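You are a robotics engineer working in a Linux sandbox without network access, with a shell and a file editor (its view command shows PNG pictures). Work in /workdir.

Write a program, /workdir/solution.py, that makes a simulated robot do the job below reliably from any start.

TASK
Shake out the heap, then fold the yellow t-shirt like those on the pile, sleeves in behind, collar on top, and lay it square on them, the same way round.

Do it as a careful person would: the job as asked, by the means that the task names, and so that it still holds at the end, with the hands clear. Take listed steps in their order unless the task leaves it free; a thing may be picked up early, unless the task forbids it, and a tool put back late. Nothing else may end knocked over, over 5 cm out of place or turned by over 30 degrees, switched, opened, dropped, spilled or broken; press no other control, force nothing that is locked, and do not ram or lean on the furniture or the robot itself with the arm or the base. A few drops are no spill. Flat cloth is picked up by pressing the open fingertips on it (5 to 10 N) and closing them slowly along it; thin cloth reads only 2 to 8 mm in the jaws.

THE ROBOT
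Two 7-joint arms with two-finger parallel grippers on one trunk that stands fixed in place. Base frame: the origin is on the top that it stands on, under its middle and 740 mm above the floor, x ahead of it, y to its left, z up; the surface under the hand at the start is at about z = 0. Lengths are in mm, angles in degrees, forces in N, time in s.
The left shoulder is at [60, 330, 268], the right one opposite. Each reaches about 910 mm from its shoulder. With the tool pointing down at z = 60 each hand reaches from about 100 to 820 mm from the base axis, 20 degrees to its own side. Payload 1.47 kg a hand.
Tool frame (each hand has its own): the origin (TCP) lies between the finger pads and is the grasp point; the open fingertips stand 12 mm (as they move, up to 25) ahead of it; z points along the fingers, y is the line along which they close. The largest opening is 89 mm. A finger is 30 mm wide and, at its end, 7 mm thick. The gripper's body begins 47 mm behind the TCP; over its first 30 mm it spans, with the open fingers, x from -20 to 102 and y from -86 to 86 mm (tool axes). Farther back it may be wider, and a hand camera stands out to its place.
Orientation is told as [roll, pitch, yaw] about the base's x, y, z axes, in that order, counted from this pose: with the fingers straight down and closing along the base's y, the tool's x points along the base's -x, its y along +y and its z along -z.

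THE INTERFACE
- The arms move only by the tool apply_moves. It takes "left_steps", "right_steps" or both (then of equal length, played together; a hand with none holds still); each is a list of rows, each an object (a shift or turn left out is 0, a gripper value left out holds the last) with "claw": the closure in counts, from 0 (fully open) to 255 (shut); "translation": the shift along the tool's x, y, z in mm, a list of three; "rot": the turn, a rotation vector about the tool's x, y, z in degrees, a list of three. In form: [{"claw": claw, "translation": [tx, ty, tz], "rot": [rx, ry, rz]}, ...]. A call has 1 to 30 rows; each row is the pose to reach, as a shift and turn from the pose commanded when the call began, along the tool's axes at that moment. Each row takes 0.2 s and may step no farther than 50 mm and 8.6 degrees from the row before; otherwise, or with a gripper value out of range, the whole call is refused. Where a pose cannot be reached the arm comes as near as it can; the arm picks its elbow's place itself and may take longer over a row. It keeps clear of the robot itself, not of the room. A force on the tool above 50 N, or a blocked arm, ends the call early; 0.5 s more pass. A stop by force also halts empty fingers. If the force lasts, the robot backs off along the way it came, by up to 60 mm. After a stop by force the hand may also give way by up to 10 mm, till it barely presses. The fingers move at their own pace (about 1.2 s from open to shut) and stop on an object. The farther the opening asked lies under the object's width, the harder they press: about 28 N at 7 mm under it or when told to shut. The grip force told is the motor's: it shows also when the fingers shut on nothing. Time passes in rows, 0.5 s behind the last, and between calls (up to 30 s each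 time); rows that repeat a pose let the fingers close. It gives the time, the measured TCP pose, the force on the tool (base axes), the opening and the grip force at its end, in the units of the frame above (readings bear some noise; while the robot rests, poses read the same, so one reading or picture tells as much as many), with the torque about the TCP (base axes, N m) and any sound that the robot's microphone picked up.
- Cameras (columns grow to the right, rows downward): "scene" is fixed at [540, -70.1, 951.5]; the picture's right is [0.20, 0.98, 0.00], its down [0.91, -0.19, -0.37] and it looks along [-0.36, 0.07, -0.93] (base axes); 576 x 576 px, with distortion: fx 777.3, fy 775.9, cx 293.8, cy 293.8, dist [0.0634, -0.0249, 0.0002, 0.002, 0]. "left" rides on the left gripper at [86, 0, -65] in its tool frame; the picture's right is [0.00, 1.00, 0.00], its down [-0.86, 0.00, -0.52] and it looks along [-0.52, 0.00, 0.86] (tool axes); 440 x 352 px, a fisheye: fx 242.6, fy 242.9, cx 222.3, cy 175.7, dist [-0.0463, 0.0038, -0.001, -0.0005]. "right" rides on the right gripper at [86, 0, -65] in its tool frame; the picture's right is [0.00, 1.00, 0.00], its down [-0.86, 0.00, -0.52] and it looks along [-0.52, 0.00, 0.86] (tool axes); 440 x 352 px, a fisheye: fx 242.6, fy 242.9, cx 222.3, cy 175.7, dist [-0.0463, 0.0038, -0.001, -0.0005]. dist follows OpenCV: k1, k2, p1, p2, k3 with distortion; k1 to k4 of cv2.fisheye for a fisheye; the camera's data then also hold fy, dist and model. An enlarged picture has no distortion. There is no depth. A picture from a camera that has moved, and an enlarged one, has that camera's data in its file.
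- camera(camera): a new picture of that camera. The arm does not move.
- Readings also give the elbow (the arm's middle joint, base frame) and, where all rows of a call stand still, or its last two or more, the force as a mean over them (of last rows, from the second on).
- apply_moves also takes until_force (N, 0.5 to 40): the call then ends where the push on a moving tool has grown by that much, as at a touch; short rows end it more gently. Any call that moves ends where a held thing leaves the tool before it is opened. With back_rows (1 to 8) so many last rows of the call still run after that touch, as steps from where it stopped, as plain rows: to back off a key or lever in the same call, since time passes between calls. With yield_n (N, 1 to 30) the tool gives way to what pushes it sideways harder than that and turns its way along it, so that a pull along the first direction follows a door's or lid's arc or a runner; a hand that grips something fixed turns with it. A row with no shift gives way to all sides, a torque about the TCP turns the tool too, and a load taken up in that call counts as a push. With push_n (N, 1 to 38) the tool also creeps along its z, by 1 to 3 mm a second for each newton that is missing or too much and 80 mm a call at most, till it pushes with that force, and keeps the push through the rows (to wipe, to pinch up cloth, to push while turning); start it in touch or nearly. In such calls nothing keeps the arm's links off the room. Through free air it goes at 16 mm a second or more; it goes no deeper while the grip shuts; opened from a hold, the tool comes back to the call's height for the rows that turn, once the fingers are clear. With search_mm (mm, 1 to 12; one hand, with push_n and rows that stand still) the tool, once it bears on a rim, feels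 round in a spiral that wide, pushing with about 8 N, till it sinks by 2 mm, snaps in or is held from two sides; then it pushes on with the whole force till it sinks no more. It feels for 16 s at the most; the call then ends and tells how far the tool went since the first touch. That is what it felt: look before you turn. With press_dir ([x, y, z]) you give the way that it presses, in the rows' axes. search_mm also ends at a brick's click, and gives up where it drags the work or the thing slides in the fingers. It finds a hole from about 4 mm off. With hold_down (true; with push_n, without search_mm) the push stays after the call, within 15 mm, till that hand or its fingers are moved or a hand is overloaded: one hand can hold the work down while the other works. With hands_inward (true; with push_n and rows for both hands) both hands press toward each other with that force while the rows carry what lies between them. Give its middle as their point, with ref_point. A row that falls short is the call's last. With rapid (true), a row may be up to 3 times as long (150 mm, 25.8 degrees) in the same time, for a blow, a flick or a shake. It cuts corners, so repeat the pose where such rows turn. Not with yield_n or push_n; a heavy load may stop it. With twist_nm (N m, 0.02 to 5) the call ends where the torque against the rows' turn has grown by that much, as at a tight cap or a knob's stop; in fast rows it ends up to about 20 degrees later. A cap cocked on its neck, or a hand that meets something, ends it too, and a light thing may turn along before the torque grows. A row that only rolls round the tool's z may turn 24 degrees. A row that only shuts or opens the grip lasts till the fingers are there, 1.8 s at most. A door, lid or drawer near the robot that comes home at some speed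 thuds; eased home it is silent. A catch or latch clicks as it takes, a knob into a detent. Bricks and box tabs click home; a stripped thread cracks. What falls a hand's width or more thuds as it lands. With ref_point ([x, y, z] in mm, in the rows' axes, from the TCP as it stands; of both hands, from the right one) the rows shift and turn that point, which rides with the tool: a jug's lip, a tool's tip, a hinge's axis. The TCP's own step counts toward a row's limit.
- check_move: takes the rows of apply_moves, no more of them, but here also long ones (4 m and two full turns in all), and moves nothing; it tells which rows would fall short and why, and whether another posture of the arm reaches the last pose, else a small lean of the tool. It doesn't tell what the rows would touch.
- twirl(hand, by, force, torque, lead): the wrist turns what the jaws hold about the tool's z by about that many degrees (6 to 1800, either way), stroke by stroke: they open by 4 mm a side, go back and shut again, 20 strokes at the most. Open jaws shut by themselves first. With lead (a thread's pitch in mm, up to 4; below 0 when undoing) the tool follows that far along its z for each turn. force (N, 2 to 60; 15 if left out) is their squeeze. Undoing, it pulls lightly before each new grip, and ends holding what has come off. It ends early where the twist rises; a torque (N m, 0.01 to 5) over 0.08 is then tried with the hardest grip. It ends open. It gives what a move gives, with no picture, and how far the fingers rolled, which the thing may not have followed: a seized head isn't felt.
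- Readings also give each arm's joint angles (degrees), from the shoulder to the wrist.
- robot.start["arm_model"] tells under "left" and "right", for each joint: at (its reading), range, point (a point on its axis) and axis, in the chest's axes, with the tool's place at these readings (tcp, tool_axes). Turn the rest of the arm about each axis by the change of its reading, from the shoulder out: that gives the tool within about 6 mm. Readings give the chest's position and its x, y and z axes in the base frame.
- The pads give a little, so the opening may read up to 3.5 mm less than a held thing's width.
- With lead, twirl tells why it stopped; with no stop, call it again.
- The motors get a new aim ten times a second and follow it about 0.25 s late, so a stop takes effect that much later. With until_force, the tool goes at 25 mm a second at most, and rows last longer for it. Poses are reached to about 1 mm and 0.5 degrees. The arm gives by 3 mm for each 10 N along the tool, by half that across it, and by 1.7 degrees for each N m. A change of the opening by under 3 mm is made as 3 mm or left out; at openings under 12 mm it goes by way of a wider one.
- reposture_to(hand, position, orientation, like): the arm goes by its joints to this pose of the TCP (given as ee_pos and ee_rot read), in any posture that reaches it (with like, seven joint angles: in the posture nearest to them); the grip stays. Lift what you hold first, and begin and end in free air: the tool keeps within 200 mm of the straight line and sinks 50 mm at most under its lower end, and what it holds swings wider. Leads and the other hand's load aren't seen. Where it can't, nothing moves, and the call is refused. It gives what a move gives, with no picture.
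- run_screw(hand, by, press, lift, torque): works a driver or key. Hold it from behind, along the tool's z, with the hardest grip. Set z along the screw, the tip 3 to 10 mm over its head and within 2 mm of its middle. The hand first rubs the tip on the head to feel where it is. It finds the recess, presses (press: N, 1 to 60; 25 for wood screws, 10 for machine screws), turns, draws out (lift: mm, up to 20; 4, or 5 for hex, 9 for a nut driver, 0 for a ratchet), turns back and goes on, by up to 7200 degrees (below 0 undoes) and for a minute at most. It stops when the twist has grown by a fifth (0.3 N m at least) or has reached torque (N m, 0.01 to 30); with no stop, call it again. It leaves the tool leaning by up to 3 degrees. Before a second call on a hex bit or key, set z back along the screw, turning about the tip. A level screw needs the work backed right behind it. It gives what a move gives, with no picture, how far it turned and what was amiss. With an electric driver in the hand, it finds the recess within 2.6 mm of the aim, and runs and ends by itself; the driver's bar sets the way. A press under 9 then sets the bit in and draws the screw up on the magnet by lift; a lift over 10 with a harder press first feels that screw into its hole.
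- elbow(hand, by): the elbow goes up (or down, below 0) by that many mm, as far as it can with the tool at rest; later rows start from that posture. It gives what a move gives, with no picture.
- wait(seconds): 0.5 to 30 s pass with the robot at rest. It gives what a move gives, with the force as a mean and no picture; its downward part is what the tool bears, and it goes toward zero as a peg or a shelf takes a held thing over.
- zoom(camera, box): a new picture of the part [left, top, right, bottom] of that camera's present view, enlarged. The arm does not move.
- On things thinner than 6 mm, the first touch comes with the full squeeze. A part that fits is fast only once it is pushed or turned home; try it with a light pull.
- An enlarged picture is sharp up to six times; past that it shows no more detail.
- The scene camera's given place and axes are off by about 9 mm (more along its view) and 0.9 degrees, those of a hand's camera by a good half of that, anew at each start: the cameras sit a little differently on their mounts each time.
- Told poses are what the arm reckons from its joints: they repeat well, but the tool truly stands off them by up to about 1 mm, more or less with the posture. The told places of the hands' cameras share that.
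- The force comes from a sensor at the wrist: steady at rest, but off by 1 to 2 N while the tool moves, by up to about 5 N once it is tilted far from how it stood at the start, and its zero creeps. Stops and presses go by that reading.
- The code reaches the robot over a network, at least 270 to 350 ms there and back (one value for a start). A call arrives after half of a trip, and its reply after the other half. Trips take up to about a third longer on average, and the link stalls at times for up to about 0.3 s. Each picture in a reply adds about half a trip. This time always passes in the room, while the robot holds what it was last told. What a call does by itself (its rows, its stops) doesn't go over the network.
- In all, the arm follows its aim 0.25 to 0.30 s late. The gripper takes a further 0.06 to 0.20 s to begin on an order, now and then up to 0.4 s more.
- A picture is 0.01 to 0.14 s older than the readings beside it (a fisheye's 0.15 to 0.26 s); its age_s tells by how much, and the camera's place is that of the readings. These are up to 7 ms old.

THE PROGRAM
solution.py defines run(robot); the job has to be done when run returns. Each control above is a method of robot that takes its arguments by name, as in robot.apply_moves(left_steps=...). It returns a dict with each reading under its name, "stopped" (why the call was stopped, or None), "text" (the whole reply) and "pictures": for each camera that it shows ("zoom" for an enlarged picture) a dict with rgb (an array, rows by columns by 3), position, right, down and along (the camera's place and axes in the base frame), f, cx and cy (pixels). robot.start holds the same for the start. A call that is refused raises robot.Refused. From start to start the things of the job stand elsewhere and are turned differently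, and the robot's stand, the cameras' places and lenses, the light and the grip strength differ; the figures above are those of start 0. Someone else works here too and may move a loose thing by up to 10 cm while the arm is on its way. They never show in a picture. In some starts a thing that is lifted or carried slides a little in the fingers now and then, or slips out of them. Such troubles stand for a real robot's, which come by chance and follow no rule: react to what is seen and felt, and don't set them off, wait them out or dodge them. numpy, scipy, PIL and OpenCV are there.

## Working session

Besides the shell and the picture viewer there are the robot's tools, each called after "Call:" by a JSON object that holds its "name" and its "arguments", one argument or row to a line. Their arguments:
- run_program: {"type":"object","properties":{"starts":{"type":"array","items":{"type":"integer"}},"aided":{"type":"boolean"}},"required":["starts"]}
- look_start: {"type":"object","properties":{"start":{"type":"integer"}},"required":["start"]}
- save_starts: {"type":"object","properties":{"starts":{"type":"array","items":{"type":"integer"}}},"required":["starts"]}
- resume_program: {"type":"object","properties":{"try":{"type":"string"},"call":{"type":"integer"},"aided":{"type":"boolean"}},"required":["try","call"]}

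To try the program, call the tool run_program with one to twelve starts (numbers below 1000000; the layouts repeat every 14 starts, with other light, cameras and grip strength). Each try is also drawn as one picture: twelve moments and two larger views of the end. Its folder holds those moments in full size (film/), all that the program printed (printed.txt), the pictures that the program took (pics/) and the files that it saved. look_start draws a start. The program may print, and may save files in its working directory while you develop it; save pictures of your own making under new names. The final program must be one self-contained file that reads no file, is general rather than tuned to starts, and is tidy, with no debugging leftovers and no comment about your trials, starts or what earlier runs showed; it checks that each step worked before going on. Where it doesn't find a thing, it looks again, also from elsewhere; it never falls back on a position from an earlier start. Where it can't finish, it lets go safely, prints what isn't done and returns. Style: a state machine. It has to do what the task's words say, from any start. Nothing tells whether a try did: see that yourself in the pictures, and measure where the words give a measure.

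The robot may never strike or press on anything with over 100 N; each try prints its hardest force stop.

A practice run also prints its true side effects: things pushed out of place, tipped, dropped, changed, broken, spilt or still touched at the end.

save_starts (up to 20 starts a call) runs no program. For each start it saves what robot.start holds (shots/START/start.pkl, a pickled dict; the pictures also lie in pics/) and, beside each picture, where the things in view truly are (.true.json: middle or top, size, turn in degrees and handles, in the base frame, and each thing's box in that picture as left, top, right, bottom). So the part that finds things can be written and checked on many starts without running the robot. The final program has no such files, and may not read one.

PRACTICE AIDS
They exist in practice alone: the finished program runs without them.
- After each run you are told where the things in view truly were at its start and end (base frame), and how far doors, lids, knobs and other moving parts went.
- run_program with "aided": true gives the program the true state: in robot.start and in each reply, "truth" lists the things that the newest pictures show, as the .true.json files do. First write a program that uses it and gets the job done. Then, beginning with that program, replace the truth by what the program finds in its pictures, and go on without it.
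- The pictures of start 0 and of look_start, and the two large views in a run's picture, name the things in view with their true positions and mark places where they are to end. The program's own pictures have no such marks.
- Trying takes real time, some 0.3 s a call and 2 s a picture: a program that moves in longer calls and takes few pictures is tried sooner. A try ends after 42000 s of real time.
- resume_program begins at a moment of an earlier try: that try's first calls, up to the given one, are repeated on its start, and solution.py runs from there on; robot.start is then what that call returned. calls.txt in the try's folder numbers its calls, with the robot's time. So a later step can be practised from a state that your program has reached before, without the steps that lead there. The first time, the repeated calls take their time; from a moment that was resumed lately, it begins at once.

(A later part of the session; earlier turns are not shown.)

```bash
cd /workdir && cat src/p1_motion.py
```

```text
# ---------------------------------------------------------------------------------------------
# Arms: a model that foresees postures and clearances, and the moves built on it.
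# A pose is [x, y, z, lean x, lean y, yaw]: where the fingertips are and which way they point.

TOOL_DOWN = np.diag([-1.0, 1.0, -1.0])
FINGER = 25.0           # fingertips ahead of the TCP
FINGER_CORNER = 11.0    # half the width of a fingertip
ELBOW_RANGE = (42, 178)
WANTED_GAP = 22.0
WALL = 680.0            # free room behind the table's far edge
MOST_ROWS = 30
HAND_BALLS = np.array([  # x, y, z from the fingertips in tool axes, and radius
    [0, 0, -272, 48], [0, 0, -210, 42], [0, 0, -155, 42], [0, 28, -112, 38], [0, -28, -112, 38],
    [88, 0, -97, 24], [52, 0, -125, 14], [-42, 0, -108, 22],
    [0, 44, -62, 24], [0, -44, -62, 24], [0, 0, -24, 26]], float)
BALL_RADII = np.r_[82, 82, 74, 74, 55, 55, 56, 56, 50, 48, 48, 48, 48, HAND_BALLS[:, 3]]
STAND, UPPER_ARM, WRIST, HAND, FINGERS = 4, 6, 10, 13, -3   # where these parts end or begin among the balls
MAST_BALLS = np.array([[0, 0, 15, 56], [8, 0, 62, 46]]
                      + [[-5 - 0.07 * h, 0, 100 + h, 30] for h in range(0, 650, 50)], float)
LEAN_GRID = np.array([(a, b) for a in range(-32, 33, 8) for b in range(-32, 33, 8)
                      if np.hypot(a, b) <= 34], float)
MOST_LEAN = 66.0
PILE_TOP = 40.0


def tool_axes(poses):
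    poses = np.atleast_2d(poses)
    zero = np.zeros(len(poses))
    lean = Rotation.from_rotvec(np.c_[poses[:, 4], -poses[:, 3], zero], degrees=True)
    yaw = Rotation.from_rotvec(np.c_[zero, zero, poses[:, 5]], degrees=True)
    return (lean * yaw).as_matrix() @ TOOL_DOWN


def tcp_of(pose):
    """The TCP that brings the lowest corner of the fingertips to the pose's height."""
    axes = tool_axes(pose)[0]
    return pose[:3] - FINGER * axes[:, 2] + [0, 0, FINGER_CORNER * abs(axes[2, 0])]


def turn_between(a, b):
    """How far the tool turns on the way from one pose to another."""
    straight = Rotation.from_matrix(tool_axes(a)[0].T @ tool_axes(b)[0]).magnitude()
    return max(np.degrees(straight), np.linalg.norm(b[3:] - a[3:]))


def gaps(centres, radii, other_centres, other_radii):
    """Smallest gap between each set of balls and each of the other sets."""
    a = centres.reshape(-1, 3).astype(np.float32)
    b = other_centres.reshape(-1, 3).astype(np.float32)
    square = (a * a).sum(1)[:, None] + (b * b).sum(1) - 2 * a @ b.T
    apart = np.sqrt(np.maximum(square, 0)).reshape(len(centres), len(radii), len(other_centres), -1)
    return ((apart - other_radii.astype(np.float32)).min(3) - radii[:, None]).min(1)


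def arm_gaps(left_balls, right_balls):
    """The gaps between postures of the two arms, with room for elbows and wrists to stray."""
    padded = np.r_[BALL_RADII[UPPER_ARM:HAND] + 12, BALL_RADII[HAND:]]
    return np.minimum(gaps(left_balls, BALL_RADII, right_balls, BALL_RADII),
                      gaps(left_balls[:, UPPER_ARM:], padded, right_balls[:, UPPER_ARM:], padded))


class Arm:
    """Kinematics of one arm, for many postures at once."""

    def __init__(self, model, chest, frame):
        self.zero = np.array(model["at"], float)
        self.limits = np.array(model["range"], float)
        self.limits[3] = ELBOW_RANGE
        self.points = (np.array(model["point"]) + chest) @ frame.T
        self.axes = np.array([unit(a) for a in model["axis"]]) @ frame.T
        self.tool = frame @ np.array(model["tool_axes"]).T
        self.tip = frame @ (np.array(model["tcp"]) + chest) + FINGER * self.tool[:, 2]
        self.skews = np.array([np.cross(np.eye(3), a) for a in self.axes])
        self.shoulder = self.points[0]

    def chain(self, joints):
        turn = np.radians(joints - self.zero)[:, :, None, None]
        steps = np.eye(3) + np.sin(turn) * self.skews + (1 - np.cos(turn)) * (self.skews @ self.skews)
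        rot = np.broadcast_to(np.eye(3), (len(joints), 3, 3))
        place, last = np.zeros((len(joints), 3)), np.zeros(3)
        points, axes = [], []
        for i in range(7):
            place = place + rot @ (self.points[i] - last)
            last = self.points[i]
            points.append(place)
            axes.append(rot @ self.axes[i])
            rot = rot @ steps[:, i]
        return np.stack(points, 1), np.stack(axes, 1), place + rot @ (self.tip - last), rot @ self.tool

    def follow(self, joints, start, goals, pieces=4):
        """The postures in which straight moves to the goal poses end, and by how far they miss."""
        joints = np.tile(joints, (len(goals), 1))
        for share in [*np.linspace(0, 1, pieces + 1)[1:], 1, 1]:
            poses = start + share * (goals - start)
            points, axes, tip, tool = self.chain(joints)
            twist = np.cross(tool, tool_axes(poses), axis=1).sum(2) / 2
            error = np.c_[(poses[:, :3] - tip) / 300, twist]
            jacobian = np.concatenate([np.cross(axes, tip[:, None] - points) / 300, axes], 2)
            gram = jacobian.transpose(0, 2, 1) @ jacobian + 2e-3 * np.eye(6)
            joints = joints + np.degrees(jacobian @ np.linalg.solve(gram, error[..., None]))[..., 0]
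        return joints, 300 * np.linalg.norm(error, axis=1)

    def upright(self, pose):
        """The posture with the elbow on top that reaches a pose."""
        azimuth = bearing(pose[:2] - self.shoulder[:2])
        joints = np.array([0.0, 0, 0, 110, 0, 70, 0])
        joints[0] = self.axes[0, 2] * (azimuth - bearing(self.chain(joints[None])[2][0] - self.shoulder))
        seed = np.r_[self.chain(joints[None])[2][0], 0, 0, azimuth + 180]
        return self.follow(joints, seed, pose[None], 12)[0][0]

    def easy_lean(self, xy):
        """The hand leans to reach far out, and the other way to work close to its own stand."""
        out = np.asarray(xy) - self.shoulder[:2]
        return unit(out) * np.interp(np.linalg.norm(out), [90, 230, 620, 905], [-45, 0, 0, 58])

    def balls(self, joints):
        points, axes, tip, tool = self.chain(joints)
        shoulder, bend, elbow, wrist = (points[:, i] for i in (0, 2, 3, 4))
        forearm = ((wrist - elbow) * axes[:, 4]).sum(1)[:, None] * axes[:, 4]
        arm = [shoulder * [1, 1, 0.2], shoulder * [1, 1, 0.55],
               shoulder + 48 * axes[:, 1], shoulder - 48 * axes[:, 1],
               0.62 * shoulder + 0.38 * bend, 0.3 * shoulder + 0.7 * bend,
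               elbow + 35 * axes[:, 3], elbow - 35 * axes[:, 3],
               wrist - 0.75 * forearm, wrist - 0.5 * forearm, wrist - 0.25 * forearm,
               wrist + 28 * axes[:, 5], wrist - 28 * axes[:, 5]]
        hand = tip[:, None] + HAND_BALLS[:, :3] @ tool.transpose(0, 2, 1)
        return np.concatenate([np.stack(arm, 1), hand], 1)


@dataclass
class Aim:
    """Where one hand is to go. The lean is only a wish; without one the hand keeps its lean."""
    xy: object
    z: float
    yaw: float
    lean: object = (0, 0)
    level: bool = False     # both fingertips have to stay equally high
    leeway: float = 20.0    # how readily the lean may differ from the wish


@dataclass
class Leg:
    """A straight stretch of motion of one or both hands."""
    aims: dict = field(default_factory=dict)
    jaws: dict = field(default_factory=dict)    # openings
    pace: float = 46                            # mm a row
    rest: int = 0                               # rows to stay at the end


@dataclass
class Plan:
    poses: dict
    joints: dict
    stations: list = field(default_factory=list)    # (leg, the poses along it)
    cost: float = 0.0
    worst: float = np.inf                           # least clearance, or less if out of reach
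    safe: bool = True


class Arms:
    """Plans and plays the moves of both arms."""

    def __init__(self, robot):
        self.robot = robot
        self.reading = robot.start
        self.set_room(0.0, None, None)

    def set_room(self, angle, edge, pile):
        """Turn the frame to the table; its far edge and the pile bound the free room."""
        start = self.robot.start
        self.frame = Rotation.from_euler("z", -angle, degrees=True).as_matrix()
        self.arm = {h: Arm(start["arm_model"][h], np.array(start["chest position"]), self.frame)
                    for h in HANDS}
        self.mast = MAST_BALLS[:, :3] @ self.frame.T
        self.edge, self.pile = edge, pile
        self.pose = {h: self.measured(h) for h in HANDS}

    def joints(self, hand):
        return np.array(self.reading[hand + "_joint angles"], float)

    def opening(self, hand):
        return self.reading[hand + "_opening"]

    def measured(self, hand, yaw_near=None):
        rot = Rotation.from_euler("xyz", self.reading[hand + "_ee_rot"], degrees=True).as_matrix()
        axes = self.frame @ rot @ TOOL_DOWN
        tip = self.frame @ self.reading[hand + "_ee_pos"] + FINGER * axes[:, 2]
        tip[2] -= FINGER_CORNER * abs(axes[2, 0])
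        lean = unit(axes[:2, 2]) * np.degrees(np.arctan2(np.hypot(*axes[:2, 2]), -axes[2, 2]))
        spin = TOOL_DOWN @ tool_axes(np.r_[tip, lean, 0])[0].T @ axes @ TOOL_DOWN
        if yaw_near is None:
            yaw_near = self.easy_yaw(hand, tip) + SIDE[hand] * self.joints(hand)[6]
        return np.r_[tip, lean, nearest(bearing(spin[:, 0]), yaw_near)]

    def easy_yaw(self, hand, xy):
        """The yaw at which the wrist is in the middle of its range."""
        return bearing(np.asarray(xy)[:2] - self.arm[hand].shoulder[:2]) + 180

    def yaws(self, hand, xy, closing):
        """The two yaws at which the fingers close along a direction."""
        first = nearest(bearing(closing) - 90, self.easy_yaw(hand, xy), 180)
        return first, nearest(first + 180, self.easy_yaw(hand, xy))

    def room_gap(self, balls):
        """Clearance of each posture from the table, the things on it, the wall and its own stand."""
        moving, radii = balls[:, STAND:], BALL_RADII[STAND:]
        gap = gaps(moving, radii, self.mast[None], MAST_BALLS[:, 3])[:, 0]
        own = np.linalg.norm(balls[:, WRIST:, None] - balls[:, None, :STAND], axis=3)
        own[:, FINGERS:] -= 13
        gap = np.minimum(gap, (own - BALL_RADII[WRIST:, None] - BALL_RADII[:STAND]).min((1, 2)))
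        own = np.linalg.norm(balls[:, HAND:, None] - balls[:, None, STAND:UPPER_ARM], axis=3)
        gap = np.minimum(gap, (own - BALL_RADII[HAND:, None] - BALL_RADII[STAND:UPPER_ARM]).min((1, 2)) + 8)
        above = moving[..., 2] - radii
        gap = np.minimum(gap, above[:, :-1].min(1) + 8)
        if self.pile is not None:
            beyond = self.pile.centre[1] - moving[..., 1] + radii
            behind = moving[..., 0] - radii - (self.edge - WALL)
            low = np.maximum(150 - beyond, above - 120)
            tall = np.maximum(380 - beyond, above - 500)
            back = np.maximum.reduce([200 - beyond, above - 320, behind - 280])
            pile = 3 * np.maximum(self.pile.outside(moving[..., :2]) - radii - 6, above - PILE_TOP + 14)
            gap = np.minimum(gap, np.minimum.reduce([behind, low, tall, back, pile]).min(1))
        return gap

    def _choices(self, hand, plan, aim):
        """Candidate poses for a hand's next station with their postures, balls, costs and margins."""
        arm, pose, joints = self.arm[hand], plan.poses[hand], plan.joints[hand]
        if aim is None:
            return pose[None], joints[None], arm.balls(joints[None]), np.zeros(1), np.full(1, np.inf)
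        if aim.lean is None:
            leans = wish = pose[None, 3:5]
        elif aim.level:
            wish = aim.lean
            leans = np.arange(-56, 57, 4.0)[:, None] * heading(aim.yaw)
        else:
            wish = aim.lean
            leans = LEAN_GRID + wish
            leans = leans[np.linalg.norm(leans, axis=1) < MOST_LEAN]
        goals = np.array([[*aim.xy, aim.z, *lean, aim.yaw] for lean in leans])
        postures, miss = arm.follow(joints, pose, goals)
        balls = arm.balls(postures)
        slack = np.minimum(postures - arm.limits[:, 0], arm.limits[:, 1] - postures).min(1)
        halfway = arm.balls((joints + postures) / 2)
        margin = np.minimum.reduce([self.room_gap(balls), self.room_gap(halfway), 4 * slack, 30 - 5 * miss])
        cost = (((leans - wish) / aim.leeway) ** 2 + ((leans - pose[3:5]) / 30) ** 2).sum(1)
        cost += (((postures - joints) / 80) ** 2).sum(1) + (np.maximum(WANTED_GAP - margin, 0) / 7) ** 2
        return goals, postures, balls, cost, margin

    def clearance(self):
        balls = [self.arm[h].balls(self.joints(h)[None]) for h in HANDS]
        return min(arm_gaps(*balls)[0, 0], *(self.room_gap(b)[0] for b in balls))

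    def plan(self, legs, least=-9):
        """Choose the leans along some legs so that the arms reach and stay clear."""
        plan = Plan(dict(self.pose), {h: self.joints(h) for h in HANDS})
        least = min(least, self.clearance() - 3)
        for leg in legs:
            start = dict(plan.poses)
            shifts = {h: np.r_[a.xy, a.z, a.yaw] - start[h][[0, 1, 2, 5]] for h, a in leg.aims.items()}
            pieces = max([1] + [round(np.linalg.norm(s * [1, 1, 1, 2]) / 100) for s in shifts.values()])
            poses = []
            for share in np.arange(1, pieces + 1) / pieces:
                aims = {}
                for h, a in leg.aims.items():
                    x, y, z, yaw = start[h][[0, 1, 2, 5]] + share * shifts[h]
                    lean = None if a.lean is None else self.arm[h].easy_lean((x, y)) + a.lean
                    aims[h] = Aim((x, y), z, yaw, lean, a.level and share == 1, a.leeway)
                left, right = (self._choices(h, plan, aims.get(h)) for h in HANDS)
                between = arm_gaps(left[2], right[2])
                cost = left[3][:, None] + right[3] + (np.maximum(WANTED_GAP - between, 0) / 7) ** 2
                i, j = np.unravel_index(cost.argmin(), cost.shape)
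                joints = {"left": left[1][i], "right": right[1][j]}
                passing = arm_gaps(*(self.arm[h].balls(np.linspace(plan.joints[h], joints[h], 5)[1:])
                                     for h in HANDS))
                plan.poses, plan.joints = {"left": left[0][i], "right": right[0][j]}, joints
                plan.cost += cost[i, j]
                plan.worst = min(plan.worst, passing.diagonal().min(), left[4][i], right[4][j])
                if plan.worst < least:
                    plan.safe = False
                    return plan
                poses.append(plan.poses)
            plan.stations.append((leg, poses))
        return plan

    def best(self, options, legs_of, least=0):
        """The option whose legs are the easiest for the arms, or None if none is safe."""
        plans = [self.plan(legs_of(option), least) for option in options]
        costs = [(plan.cost, i) for i, plan in enumerate(plans) if plan.safe]
        return options[min(costs)[1]] if costs else None

    def keeps(self, legs, least):
        """Whether some legs keep a clearance."""
        return self.plan(legs, least).worst >= least

    def _rows(self, legs, rapid):
        """The poses and openings of each row along some legs."""
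        plan = self.plan(legs)
        if not plan.safe:
            raise Setback("a move is out of reach or too tight")
        hands = [h for h in HANDS if any(h in leg.aims or h in leg.jaws for leg in legs)]
        rows, last = [], self.pose
        turn_limit = 22 if rapid else 7.8
        for leg, stations in plan.stations:
            line = [last] + stations
            lengths = [max(max(np.linalg.norm(tcp_of(b[h]) - tcp_of(a[h])) / leg.pace,
                               turn_between(a[h], b[h]) / turn_limit, 1e-3) for h in hands)
                       for a, b in zip(line, stations)]
            marks = np.r_[0, np.cumsum(lengths)]
            count = max(1, int(np.ceil(marks[-1] - 0.01)))
            for mark in np.r_[np.linspace(0, marks[-1], count + 1)[1:], [marks[-1]] * leg.rest]:
                poses = {h: np.array([np.interp(mark, marks, values)
                                      for values in zip(*(p[h] for p in line))]) for h in hands}
                rows.append((poses, leg.jaws))
            last = stations[-1]
        return rows

    def _steps(self, rows):
        """The same as the robot takes them: from the present poses and in the tools' axes."""
        steps = {}
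        for hand in rows[0][0]:
            axes, tcp = tool_axes(self.pose[hand])[0], tcp_of(self.pose[hand])
            steps[hand + "_steps"] = []
            for poses, jaws in rows:
                turn = Rotation.from_matrix(axes.T @ tool_axes(poses[hand])[0])
                row = {"translation": (axes.T @ (tcp_of(poses[hand]) - tcp)).tolist(),
                       "rot": turn.as_rotvec(degrees=True).tolist()}
                if hand in jaws:
                    row["claw"] = int(round(np.interp(jaws[hand], [0, 8.1, 88.8], [255, 230, 0])))
                steps[hand + "_steps"].append(row)
        return steps

    def reaches(self, legs):
        """Whether the robot itself finds that some rapid legs are within reach."""
        return (self.plan(legs).safe
                and "fall short" not in self.robot.check_move(**self._steps(self._rows(legs, True)))["text"])

    def move(self, legs, **stops):
        """Play some legs; tells whether they ended at the force asked for."""
        rows = self._rows(legs, stops.get("rapid"))
        size = int(np.ceil(len(rows) / np.ceil(len(rows) / MOST_ROWS)))
        return any(self._play(rows[first:first + size], stops) for first in range(0, len(rows), size))

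    def _play(self, rows, stops):
        self.reading = self.robot.apply_moves(**self._steps(rows), **stops)
        stopped, short = self.reading["stopped"], False
        for hand, goal in rows[-1][0].items():
            pose = self.measured(hand, goal[5])
            give = 0.5 * np.linalg.norm(self.reading[hand + "_contact_force"])
            missed = np.linalg.norm((pose - goal) * [1, 1, 0.4, 2, 2, 2]) > 10 + give
            self.pose[hand] = self.measured(hand) if missed else pose if stopped else goal
            short |= missed
        if stopped and "until_force" in stops and "left the tool" not in stopped:
            return True
        if stopped or short:
            raise Setback(stopped or "an arm fell short")
        return False

    def swing_gap(self, hand, posture, other_posture):
        """The least clearance while an arm goes to a posture by its joints."""
        way = self.arm[hand].balls(np.linspace(self.joints(hand), posture, 12))
        other = self.arm[OTHER[hand]].balls(other_posture[None])
        return min(gaps(way, BALL_RADII, other, BALL_RADII)[1:].min(), self.room_gap(way)[1:].min() + 10)

    def settle(self, hand, pose):
        """Bring an empty hand to a pose by its joints, with the elbow on top, unless it stands so."""
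        posture = self.arm[hand].upright(pose)
        if np.abs(posture - self.joints(hand)).max() < 12:
            return True
        if self.swing_gap(hand, posture, self.joints(OTHER[hand])) < 0:
            return False
        rot = Rotation.from_matrix(self.frame.T @ tool_axes(pose)[0] @ TOOL_DOWN)
        try:
            self.reading = self.robot.reposture_to(
                hand=hand, position=(self.frame.T @ tcp_of(pose)).tolist(),
                orientation=rot.as_euler("xyz", degrees=True).tolist(), like=posture.tolist())
        except self.robot.Refused:
            return False
        self.pose[hand] = self.measured(hand)
        return not self.reading["stopped"]
```

```bash
cd /workdir && cat src/p2_vision.py
```

```text
# ---------------------------------------------------------------------------------------------
# Seeing: pictures are redrawn as maps of a level plane, and shapes are measured on these.

MAP_CORNER = np.array([660.0, 560.0])   # x and y of a map's first pixel
MAP_SIZE = (960, 540)
PIXEL = 1.5
YELLOW, RED = (11, 32, 135), (-12, 9, 105)      # ranges of hue, and the least saturation
HEM_PER_WIDTH = 1.65                    # a shirt's width, in widths of a folded one
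SHOULDER_PER_WIDTH = 0.645              # and the length of its shoulder, out to the line of its side


def to_pixels(xy):
    return ((MAP_CORNER - np.asarray(xy)) / PIXEL)[..., ::-1]


def to_plane(pixels):
    return MAP_CORNER - np.asarray(pixels, float)[..., ::-1] * PIXEL


def disc(radius):
    size = 2 * int(radius / PIXEL) + 1
    return cv2.getStructuringElement(cv2.MORPH_ELLIPSE, (size, size))


def plane_to_picture(picture, frame, height):
    """The homography from a map's pixels to those of an enlarged picture."""
    axes = np.array([picture["right"], picture["down"], picture["along"]]) @ frame.T
    lens = np.array([[picture["f"], 0, picture["cx"]], [0, picture["f"], picture["cy"]], [0, 0, 1]])
    corner = np.r_[MAP_CORNER, height] - frame @ picture["position"]
    return lens @ axes @ np.c_[[0, -PIXEL, 0], [-PIXEL, 0, 0], corner]


def remounted(picture, error):
    """A picture's camera data set right by the turn and shift of the camera on its mount."""
    axes = np.array([picture["right"], picture["down"], picture["along"]])
    right, down, along = Rotation.from_rotvec(error[:3], degrees=True).as_matrix() @ axes
    return {**picture, "right": right, "down": down, "along": along,
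            "position": picture["position"] + error[3:] @ axes}


class View:
    """An enlarged picture as a map of the plane at some height."""

    def __init__(self, picture, frame, height):
        self.rgb = cv2.warpPerspective(
            np.ascontiguousarray(picture["rgb"]), plane_to_picture(picture, frame, height), MAP_SIZE,
            flags=cv2.INTER_LINEAR | cv2.WARP_INVERSE_MAP)
        self.hue, self.colour, self.light = cv2.split(
            cv2.cvtColor(cv2.GaussianBlur(self.rgb, (3, 3), 0), cv2.COLOR_RGB2HSV))

    def tinted(self, low, high, colour):
        hue = (self.hue.astype(int) - low) % 180 <= high - low
        return (hue & (self.colour > colour) & (self.light > 22)).astype(np.uint8)

    def shapes(self, mask):
        mask = cv2.morphologyEx(mask, cv2.MORPH_CLOSE, disc(3))
        mask = cv2.morphologyEx(mask, cv2.MORPH_OPEN, disc(3))
        contours = cv2.findContours(mask, cv2.RETR_EXTERNAL, cv2.CHAIN_APPROX_NONE)[0]
        contours = [c for c in contours if cv2.contourArea(c) * PIXEL ** 2 > 6000]
        return sorted((Shape(c) for c in contours), key=lambda s: -s.area)

    def shirt(self, edge):
        """The largest yellow shape on this side of the table's edge."""
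        yellow = self.tinted(*YELLOW)
        yellow[:int(to_pixels((edge + 70, 0))[1])] = 0
        return next((shape for shape in self.shapes(yellow) if shape.centre[0] < edge - 20), None)

    def pile(self):
        """The red shape that is most like a folded shirt."""
        for shape in self.shapes(self.tinted(*RED)):
            if 170 < shape.size.min() and shape.size.max() < 300 and shape.fill > 0.8:
                return shape
        return None

    def print_area(self, shape):
        """How much of the red print on the shirt's front shows within a shape."""
        return float((self.tinted(*RED) & cv2.erode(shape.mask, disc(9))).sum()) * PIXEL ** 2

    def red_beside(self, pile):
        """A generous mask of the red things other than the pile."""
        return cv2.dilate(self.tinted(*RED) & ~cv2.dilate(pile.mask, disc(14)), disc(10))

    def pile_beside(self, shape, other_red):
        """How far the pile shows beside a shape that lies on it."""
        both = self.shapes(self.tinted(*RED) & ~other_red | cv2.dilate(shape.mask, disc(3)))
        return shape.outside(min(both, key=lambda s: s.outside(shape.centre)).points).max()

    def collar_way(self, shape):
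        """The way from a folded shirt's middle to the side with the collar's seams, and how clearly."""
        light = np.log(self.light + 8.0)
        seams = np.maximum(cv2.GaussianBlur(light, (0, 0), 4) - cv2.GaussianBlur(light, (0, 0), 1.2), 0)
        inner = np.argwhere(cv2.erode(shape.mask, disc(16)))
        offsets, values = to_plane(inner[:, ::-1]) - shape.centre, seams[tuple(inner.T)]
        ways = [heading(shape.angle + turn) for turn in (0, 90, 180, 270)]
        scores = [np.mean(values[(offsets @ w > 35) & (np.abs(offsets @ leftward(w)) < 45)] ** 2) for w in ways]
        order = np.argsort(scores)
        return ways[order[-1]], scores[order[-1]] / scores[order[-2]]


def far_edge(views):
    """Bearing and distance of the line at which the blue top ends over the green floor."""
    points, normals = [], []
    for view in views:
        blue = cv2.GaussianBlur(view.tinted(88, 125, 35).astype(np.float32), (0, 0), 2.5)
        green = cv2.GaussianBlur(view.tinted(36, 87, 35).astype(np.float32), (0, 0), 2.5)
        at = np.nonzero((np.abs(blue - green) < 0.25) & (blue + green > 0.7))
        points.append(to_plane(np.c_[at[1], at[0]]))
        normals.append(np.stack([slope[at] for slope in np.gradient(blue - green)], 1))
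    points, normals = np.vstack(points), np.vstack(normals)
    normals /= np.linalg.norm(normals, axis=1, keepdims=True) + 1e-9
    best = np.zeros(len(points), bool)
    for angle in np.arange(-65, 65.5, 1.0):
        distance = points @ heading(angle)
        facing = (normals @ heading(angle) > 0.9) & (distance > 250)
        if facing.any():
            counts = np.convolve(np.bincount((distance[facing] / 4).astype(int)), np.ones(3), "same")
            on_line = facing & (np.abs(distance - 4 * counts.argmax() - 2) < 6)
            best = on_line if on_line.sum() > best.sum() else best
    if best.sum() < 150:
        return None
    dx, dy, x, y = cv2.fitLine(points[best].astype(np.float32), cv2.DIST_HUBER, 0, 0.01, 0.01).ravel()
    angle = nearest(bearing((dx, dy)) - 90, 0, 180)
    return angle, float(np.array([x, y]) @ heading(angle))


def mount_errors(shots, frame, edge):
    """How each hand's camera sits on its mount: the errors with which all maps of the table agree."""
    spread = np.array([0.6, 0.6, 0.6, 4.0, 4.0, 4.0])
    ahead = to_plane(np.c_[np.zeros(MAP_SIZE[1]), np.arange(MAP_SIZE[1])])[:, :1]
    errors = {hand: np.zeros(6) for hand in HANDS}

    def marks(picture, blur):
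        """Where the top is blue and where it bears light lines, and where it is bare enough to tell."""
        view = View(picture, frame, 0)
        blue, green = view.tinted(86, 115, 45), view.tinted(36, 85, 30)
        blue &= view.light > 0.6 * np.median(view.light[blue > 0])
        bare = cv2.erode(cv2.morphologyEx(blue | green, cv2.MORPH_CLOSE, disc(3)), disc(6))
        bare = (bare * (ahead > 75) * (ahead < edge + 40)).astype(np.float32)
        light = np.log(view.light + np.float32(8))
        lines = np.clip(8 * (light - cv2.medianBlur(light, 5)), 0, 1) * (ahead < edge - 12)
        layers = np.dstack([blue * bare, lines * bare, bare]).astype(np.float32)
        layers = cv2.GaussianBlur(layers, (0, 0), blur / PIXEL)
        return layers[..., :2] / (layers[..., 2:] + 1e-4), layers[..., 2] > 0.7

    for blur in (14, 14, 8, 8, 4, 4, 2.5, 2.5, 2.5):
        step = max(2, int(blur / PIXEL / 1.5))
        rows, columns = np.mgrid[0:MAP_SIZE[1]:step, 0:MAP_SIZE[0]:step]
        pixels = np.stack([columns, rows], -1).astype(float)
        maps = []
        for hand, raw in shots:
            picture = remounted(raw, errors[hand])
            values, seen = marks(picture, blur)
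            down, across = (slope[::step, ::step] for slope in np.gradient(values, axis=(0, 1)))
            back = np.linalg.inv(plane_to_picture(picture, frame, 0))
            change = np.zeros(rows.shape + (2, 12), np.float32)
            for k, nudge in enumerate(np.diag(spread)):
                moved = back @ plane_to_picture(remounted(raw, errors[hand] + nudge), frame, 0)
                flow = cv2.perspectiveTransform(pixels, moved) - pixels
                change[..., 6 * HANDS.index(hand) + k] = across * flow[..., :1] + down * flow[..., 1:]
            maps.append((values[::step, ::step], seen[::step, ::step], change))
        slopes, misfits = [], []
        for (values, seen, change), (values2, seen2, change2) in itertools.combinations(maps, 2):
            both = seen & seen2
            slopes.append((change[both] - change2[both]).reshape(-1, 12))
            misfits.append((values[both] - values2[both]).ravel())
        slopes, misfits = np.vstack(slopes), np.concatenate(misfits)
        weighted = slopes.T * (4 / (1 + (misfits / 0.25) ** 2))
        now = np.concatenate([errors[hand] / spread for hand in HANDS])
        now -= np.linalg.solve(weighted @ slopes + np.eye(12), weighted @ misfits + now)
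        errors = {"left": now[:6] * spread, "right": now[6:] * spread}
    return errors


@dataclass
class Tip:
    index: int      # of its point in the outline
    xy: object
    way: object     # where it points
    cover: float    # the cloth's share of a disc round it


@dataclass
class Edge:
    left: Tip       # as seen from inside the shape
    right: Tip
    out: object
    span: float
    dent: float
    bulge: float


@dataclass
class Neck:
    xy: object
    up: object
    misfit: float

    def side_line(self, side, half_shirt):
        out = side * leftward(self.up)
        return Line(out, self.xy @ out + half_shirt)


class Shape:
    """The outline of a piece of cloth."""

    def __init__(self, contour):
        self.mask = cv2.drawContours(np.zeros(MAP_SIZE[::-1], np.uint8), [contour], -1, 1, -1)
        self.pixels = contour[:, 0]
        self.points = to_plane(self.pixels)
        self.area = cv2.contourArea(contour) * PIXEL ** 2
        centre, size, self.angle = cv2.minAreaRect(self.points.astype(np.float32))
        self.centre, self.size = np.array(centre), np.array(size)
        self.fill = self.area / self.size.prod()

    def outside(self, xy):
        """How far points lie outside the rectangle round the shape."""
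        axes = np.array([heading(self.angle), heading(self.angle + 90)])
        return (np.abs((xy - self.centre) @ axes.T) - self.size / 2).max(-1)

    def tips(self, radius=50):
        """The corners and points that stand out, the sharpest first."""
        kernel = disc(radius).astype(np.float32)
        cover = cv2.filter2D(self.mask.astype(np.float32), -1, kernel / kernel.sum())
        cover = cover[self.pixels[:, 1], self.pixels[:, 0]]
        cloth = to_plane(np.argwhere(self.mask)[:, ::-1])
        tips = []
        for i in np.argsort(cover):
            if cover[i] > 0.42:
                break
            if all(np.linalg.norm(self.points[i] - tip.xy) > radius for tip in tips):
                near = cloth[np.linalg.norm(cloth - self.points[i], axis=1) < radius]
                tips.append(Tip(i, self.points[i], unit(self.points[i] - near.mean(0)), cover[i]))
        return tips

    def end(self, way):
        """The tip that lies farthest one way."""
        index = np.argmax(self.points @ way)
        xy = self.points[index]
        near = self.points[np.linalg.norm(self.points - xy, axis=1) < 50]
        return Tip(index, xy, unit(xy - near.mean(0)), 0.0)

    def reach(self, way, across):
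        """How far the outline goes one way, at some offsets to the left of that way."""
        depth, offset = self.points @ way, self.points @ leftward(way)
        return np.array([depth[np.abs(offset - a) < 2].max(initial=-1e4) for a in np.atleast_1d(across)])

    def side(self, way, start, end):
        """The straight line fitted to the outline's side that faces one way, between two points."""
        across = np.linspace(start @ leftward(way), end @ leftward(way), 24)
        depth = self.reach(way, across)
        slope, level = np.polyfit(across, depth, 1)
        normal = unit(way - slope * leftward(way))
        return Line(normal, level * (normal @ way), np.abs(depth - slope * across - level).max())

    def neck(self, up, across, half, search=60):
        """The collar's middle near some offset: the outline dips there and is mirrored about it."""
        steps = np.arange(0, half, 3.0)
        for _ in range(2):
            offsets = across + np.arange(-search - half, search + half, 1.5)
            depth = self.reach(up, offsets)
            fits = []
            for centre in across + np.arange(-search, search, 1.5):
                left, right = (np.interp(centre + side * steps, offsets, depth) for side in (1, -1))
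                slope = (left - right) @ steps / (2 * steps @ steps)
                mean = (left + right) / 2
                dip = mean[(steps > 40) & (steps < 70)].max() - mean[0]
                misfit = np.abs(left - right - 2 * slope * steps).mean() - 0.2 * np.std(mean)
                if min(left.min(), right.min()) > -1e3 and 4 < dip < 35:
                    fits.append((misfit, centre, slope, left[0]))
            if not fits:
                return None
            misfit, centre, slope, level = min(fits)
            xy = up * level + leftward(up) * centre
            up = unit(up - slope * leftward(up))
            across, search = xy @ leftward(up), 20
        return Neck(xy, up, misfit) if misfit < 1.5 else None

    def far_neck(self):
        """The neck of a shirt whose shoulders lie open on the side away from the robot."""
        ups = [heading(angle) for angle in (-20, 0, 20)]
        necks = [self.neck(up, self.centre @ leftward(up), 115, 150) for up in ups]
        return min((n for n in necks if n and n.up[0] > 0.7), key=lambda n: n.misfit, default=None)

    def edges(self):
        """Each two tips, with the way that the outline between them faces and how far it strays."""
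        tips = sorted(self.tips(), key=lambda tip: tip.index)
        for a, b in itertools.permutations(tips, 2):
            part = np.roll(self.points, -a.index, 0)[:(b.index - a.index) % len(self.points) + 1]
            out = -leftward(unit(b.xy - a.xy))
            stray = (part - a.xy) @ out
            yield Edge(b, a, out, np.linalg.norm(b.xy - a.xy), -stray.min(), stray.max())

    def hem(self, width):
        """The straight edge of about this length, away from the robot, with a square corner at each end."""
        def square(tip, way):
            return 0.19 < tip.cover < 0.34 and tip.way @ unit(way) > 0.9

        found = [e for e in self.edges() if abs(e.span / width - 1) < 0.12 and max(e.dent, e.bulge) < 22
                 and e.out[0] > -0.4
                 and square(e.left, e.out + leftward(e.out)) and square(e.right, e.out - leftward(e.out))]
        return min(found, key=lambda e: max(e.dent, e.bulge) + 100 * abs(e.span / width - 1), default=None)

    def free_edges(self):
        """The edges away from the robot whose ends may be two neighbouring corners, the likeliest first."""
        found = [e for e in self.edges() if 195 < e.span < 500 and e.out[0] > -0.4 and e.dent < 45 and e.bulge < 90]
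        return sorted(found, key=lambda e: e.left.cover + e.right.cover - 0.15 * e.out[0]
                      + (4 * e.dent + e.bulge - e.span) / 1000)


@dataclass
class Line:
    normal: object
    level: float
    rough: float = 0.0      # the outline's largest distance from it

    def shifted(self, by):
        return Line(self.normal, self.level + by)

    def beyond(self, xy):
        return np.asarray(xy) @ self.normal - self.level

    def meet(self, other):
        return np.linalg.solve([self.normal, other.normal], [self.level, other.level])


class Packet:
    """A shirt that is folded in half, with its collar about some way."""

    def __init__(self, shape, way):
        self.way = heading(nearest(shape.angle, bearing(way), 90))
        depth, left = shape.points @ self.way, leftward(self.way)
        self.fold = shape.side(-self.way, shape.centre - 70 * left, shape.centre + 70 * left)
        start, middle, end = (self.way * at for at in (depth.min() + 20, depth.min() + 140, depth.max() - 65))
        self.sides = [shape.side(out, start, middle) for out in (left, -left)]      # left and right of that way
        self.rough = max(self.fold.rough, *(shape.side(out, start, end).rough for out in (left, -left)))
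        self.length, self.width = np.ptp(depth), np.ptp(shape.points @ left)
        self.flare = self.width - np.ptp(shape.points[depth < depth.min() + 70] @ left)     # past the fold's ends


class Crosswise:
    """A shirt that lies along the table's edge with its hem to the right."""

    def __init__(self, shape, folded_width, sides_folded=False):
        self.out = np.array([1.0, 0])
        far_points = shape.points[shape.points[:, 0] > shape.centre[0] - 30]
        for _ in range(2):
            self.axis = leftward(self.out)
            first, self.top = (far_points @ self.axis).min(), (shape.points @ self.axis).max()
            start, shoulder, armpit = (self.axis * at for at in (first + 45, self.top - 60, self.top - 270))
            self.near = shape.side(-self.out, start, shoulder)
            self.far = shape.side(self.out, start, shoulder if sides_folded else armpit)
            self.out = unit(self.far.normal - self.near.normal * sides_folded)
        self.axis = leftward(self.out)
        first, self.top = (far_points @ self.axis).min(), (shape.points @ self.axis).max()
        corner = self.far.meet(Line(self.axis, first))
        self.hem = shape.side(-self.axis, corner - 25 * self.out, corner - 175 * self.out)
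        self.length = self.top - self.hem.meet(self.far.shifted(-100)) @ self.axis
        self.ends = {"right": Line(self.axis, first + 30), "left": Line(self.axis, self.top - 50)}
        self.widths = {hand: -self.near.beyond(self.far.meet(end)) for hand, end in self.ends.items()}
        self.beyond = self.far.beyond(shape.points).max()      # the sleeve, or what sticks out
        self.hem_skew = abs(angle_between(self.hem.normal, -self.axis))
        self.taper = abs(angle_between(self.far.normal, -self.near.normal))
        neck = shape.neck(self.axis, self.near.level - folded_width / 2, 75, 45)
        self.collar = -float(self.near.beyond(neck.xy)) if neck else np.inf     # from the near side
        far_half = self.far.beyond(shape.points) > -HEM_PER_WIDTH * folded_width / 2
        off_peak = shape.points - shape.points[np.argmax(np.where(far_half, shape.points @ self.axis, -np.inf))]
        on_shoulder = np.abs(np.linalg.norm(off_peak, axis=1) - SHOULDER_PER_WIDTH * folded_width) < 2
        shoulder = shape.points[np.argmax(np.where(on_shoulder, off_peak @ self.out, -np.inf))]
        self.sleeve_seam = Line(self.far.normal, shoulder @ self.far.normal)    # the far side's line up there
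```

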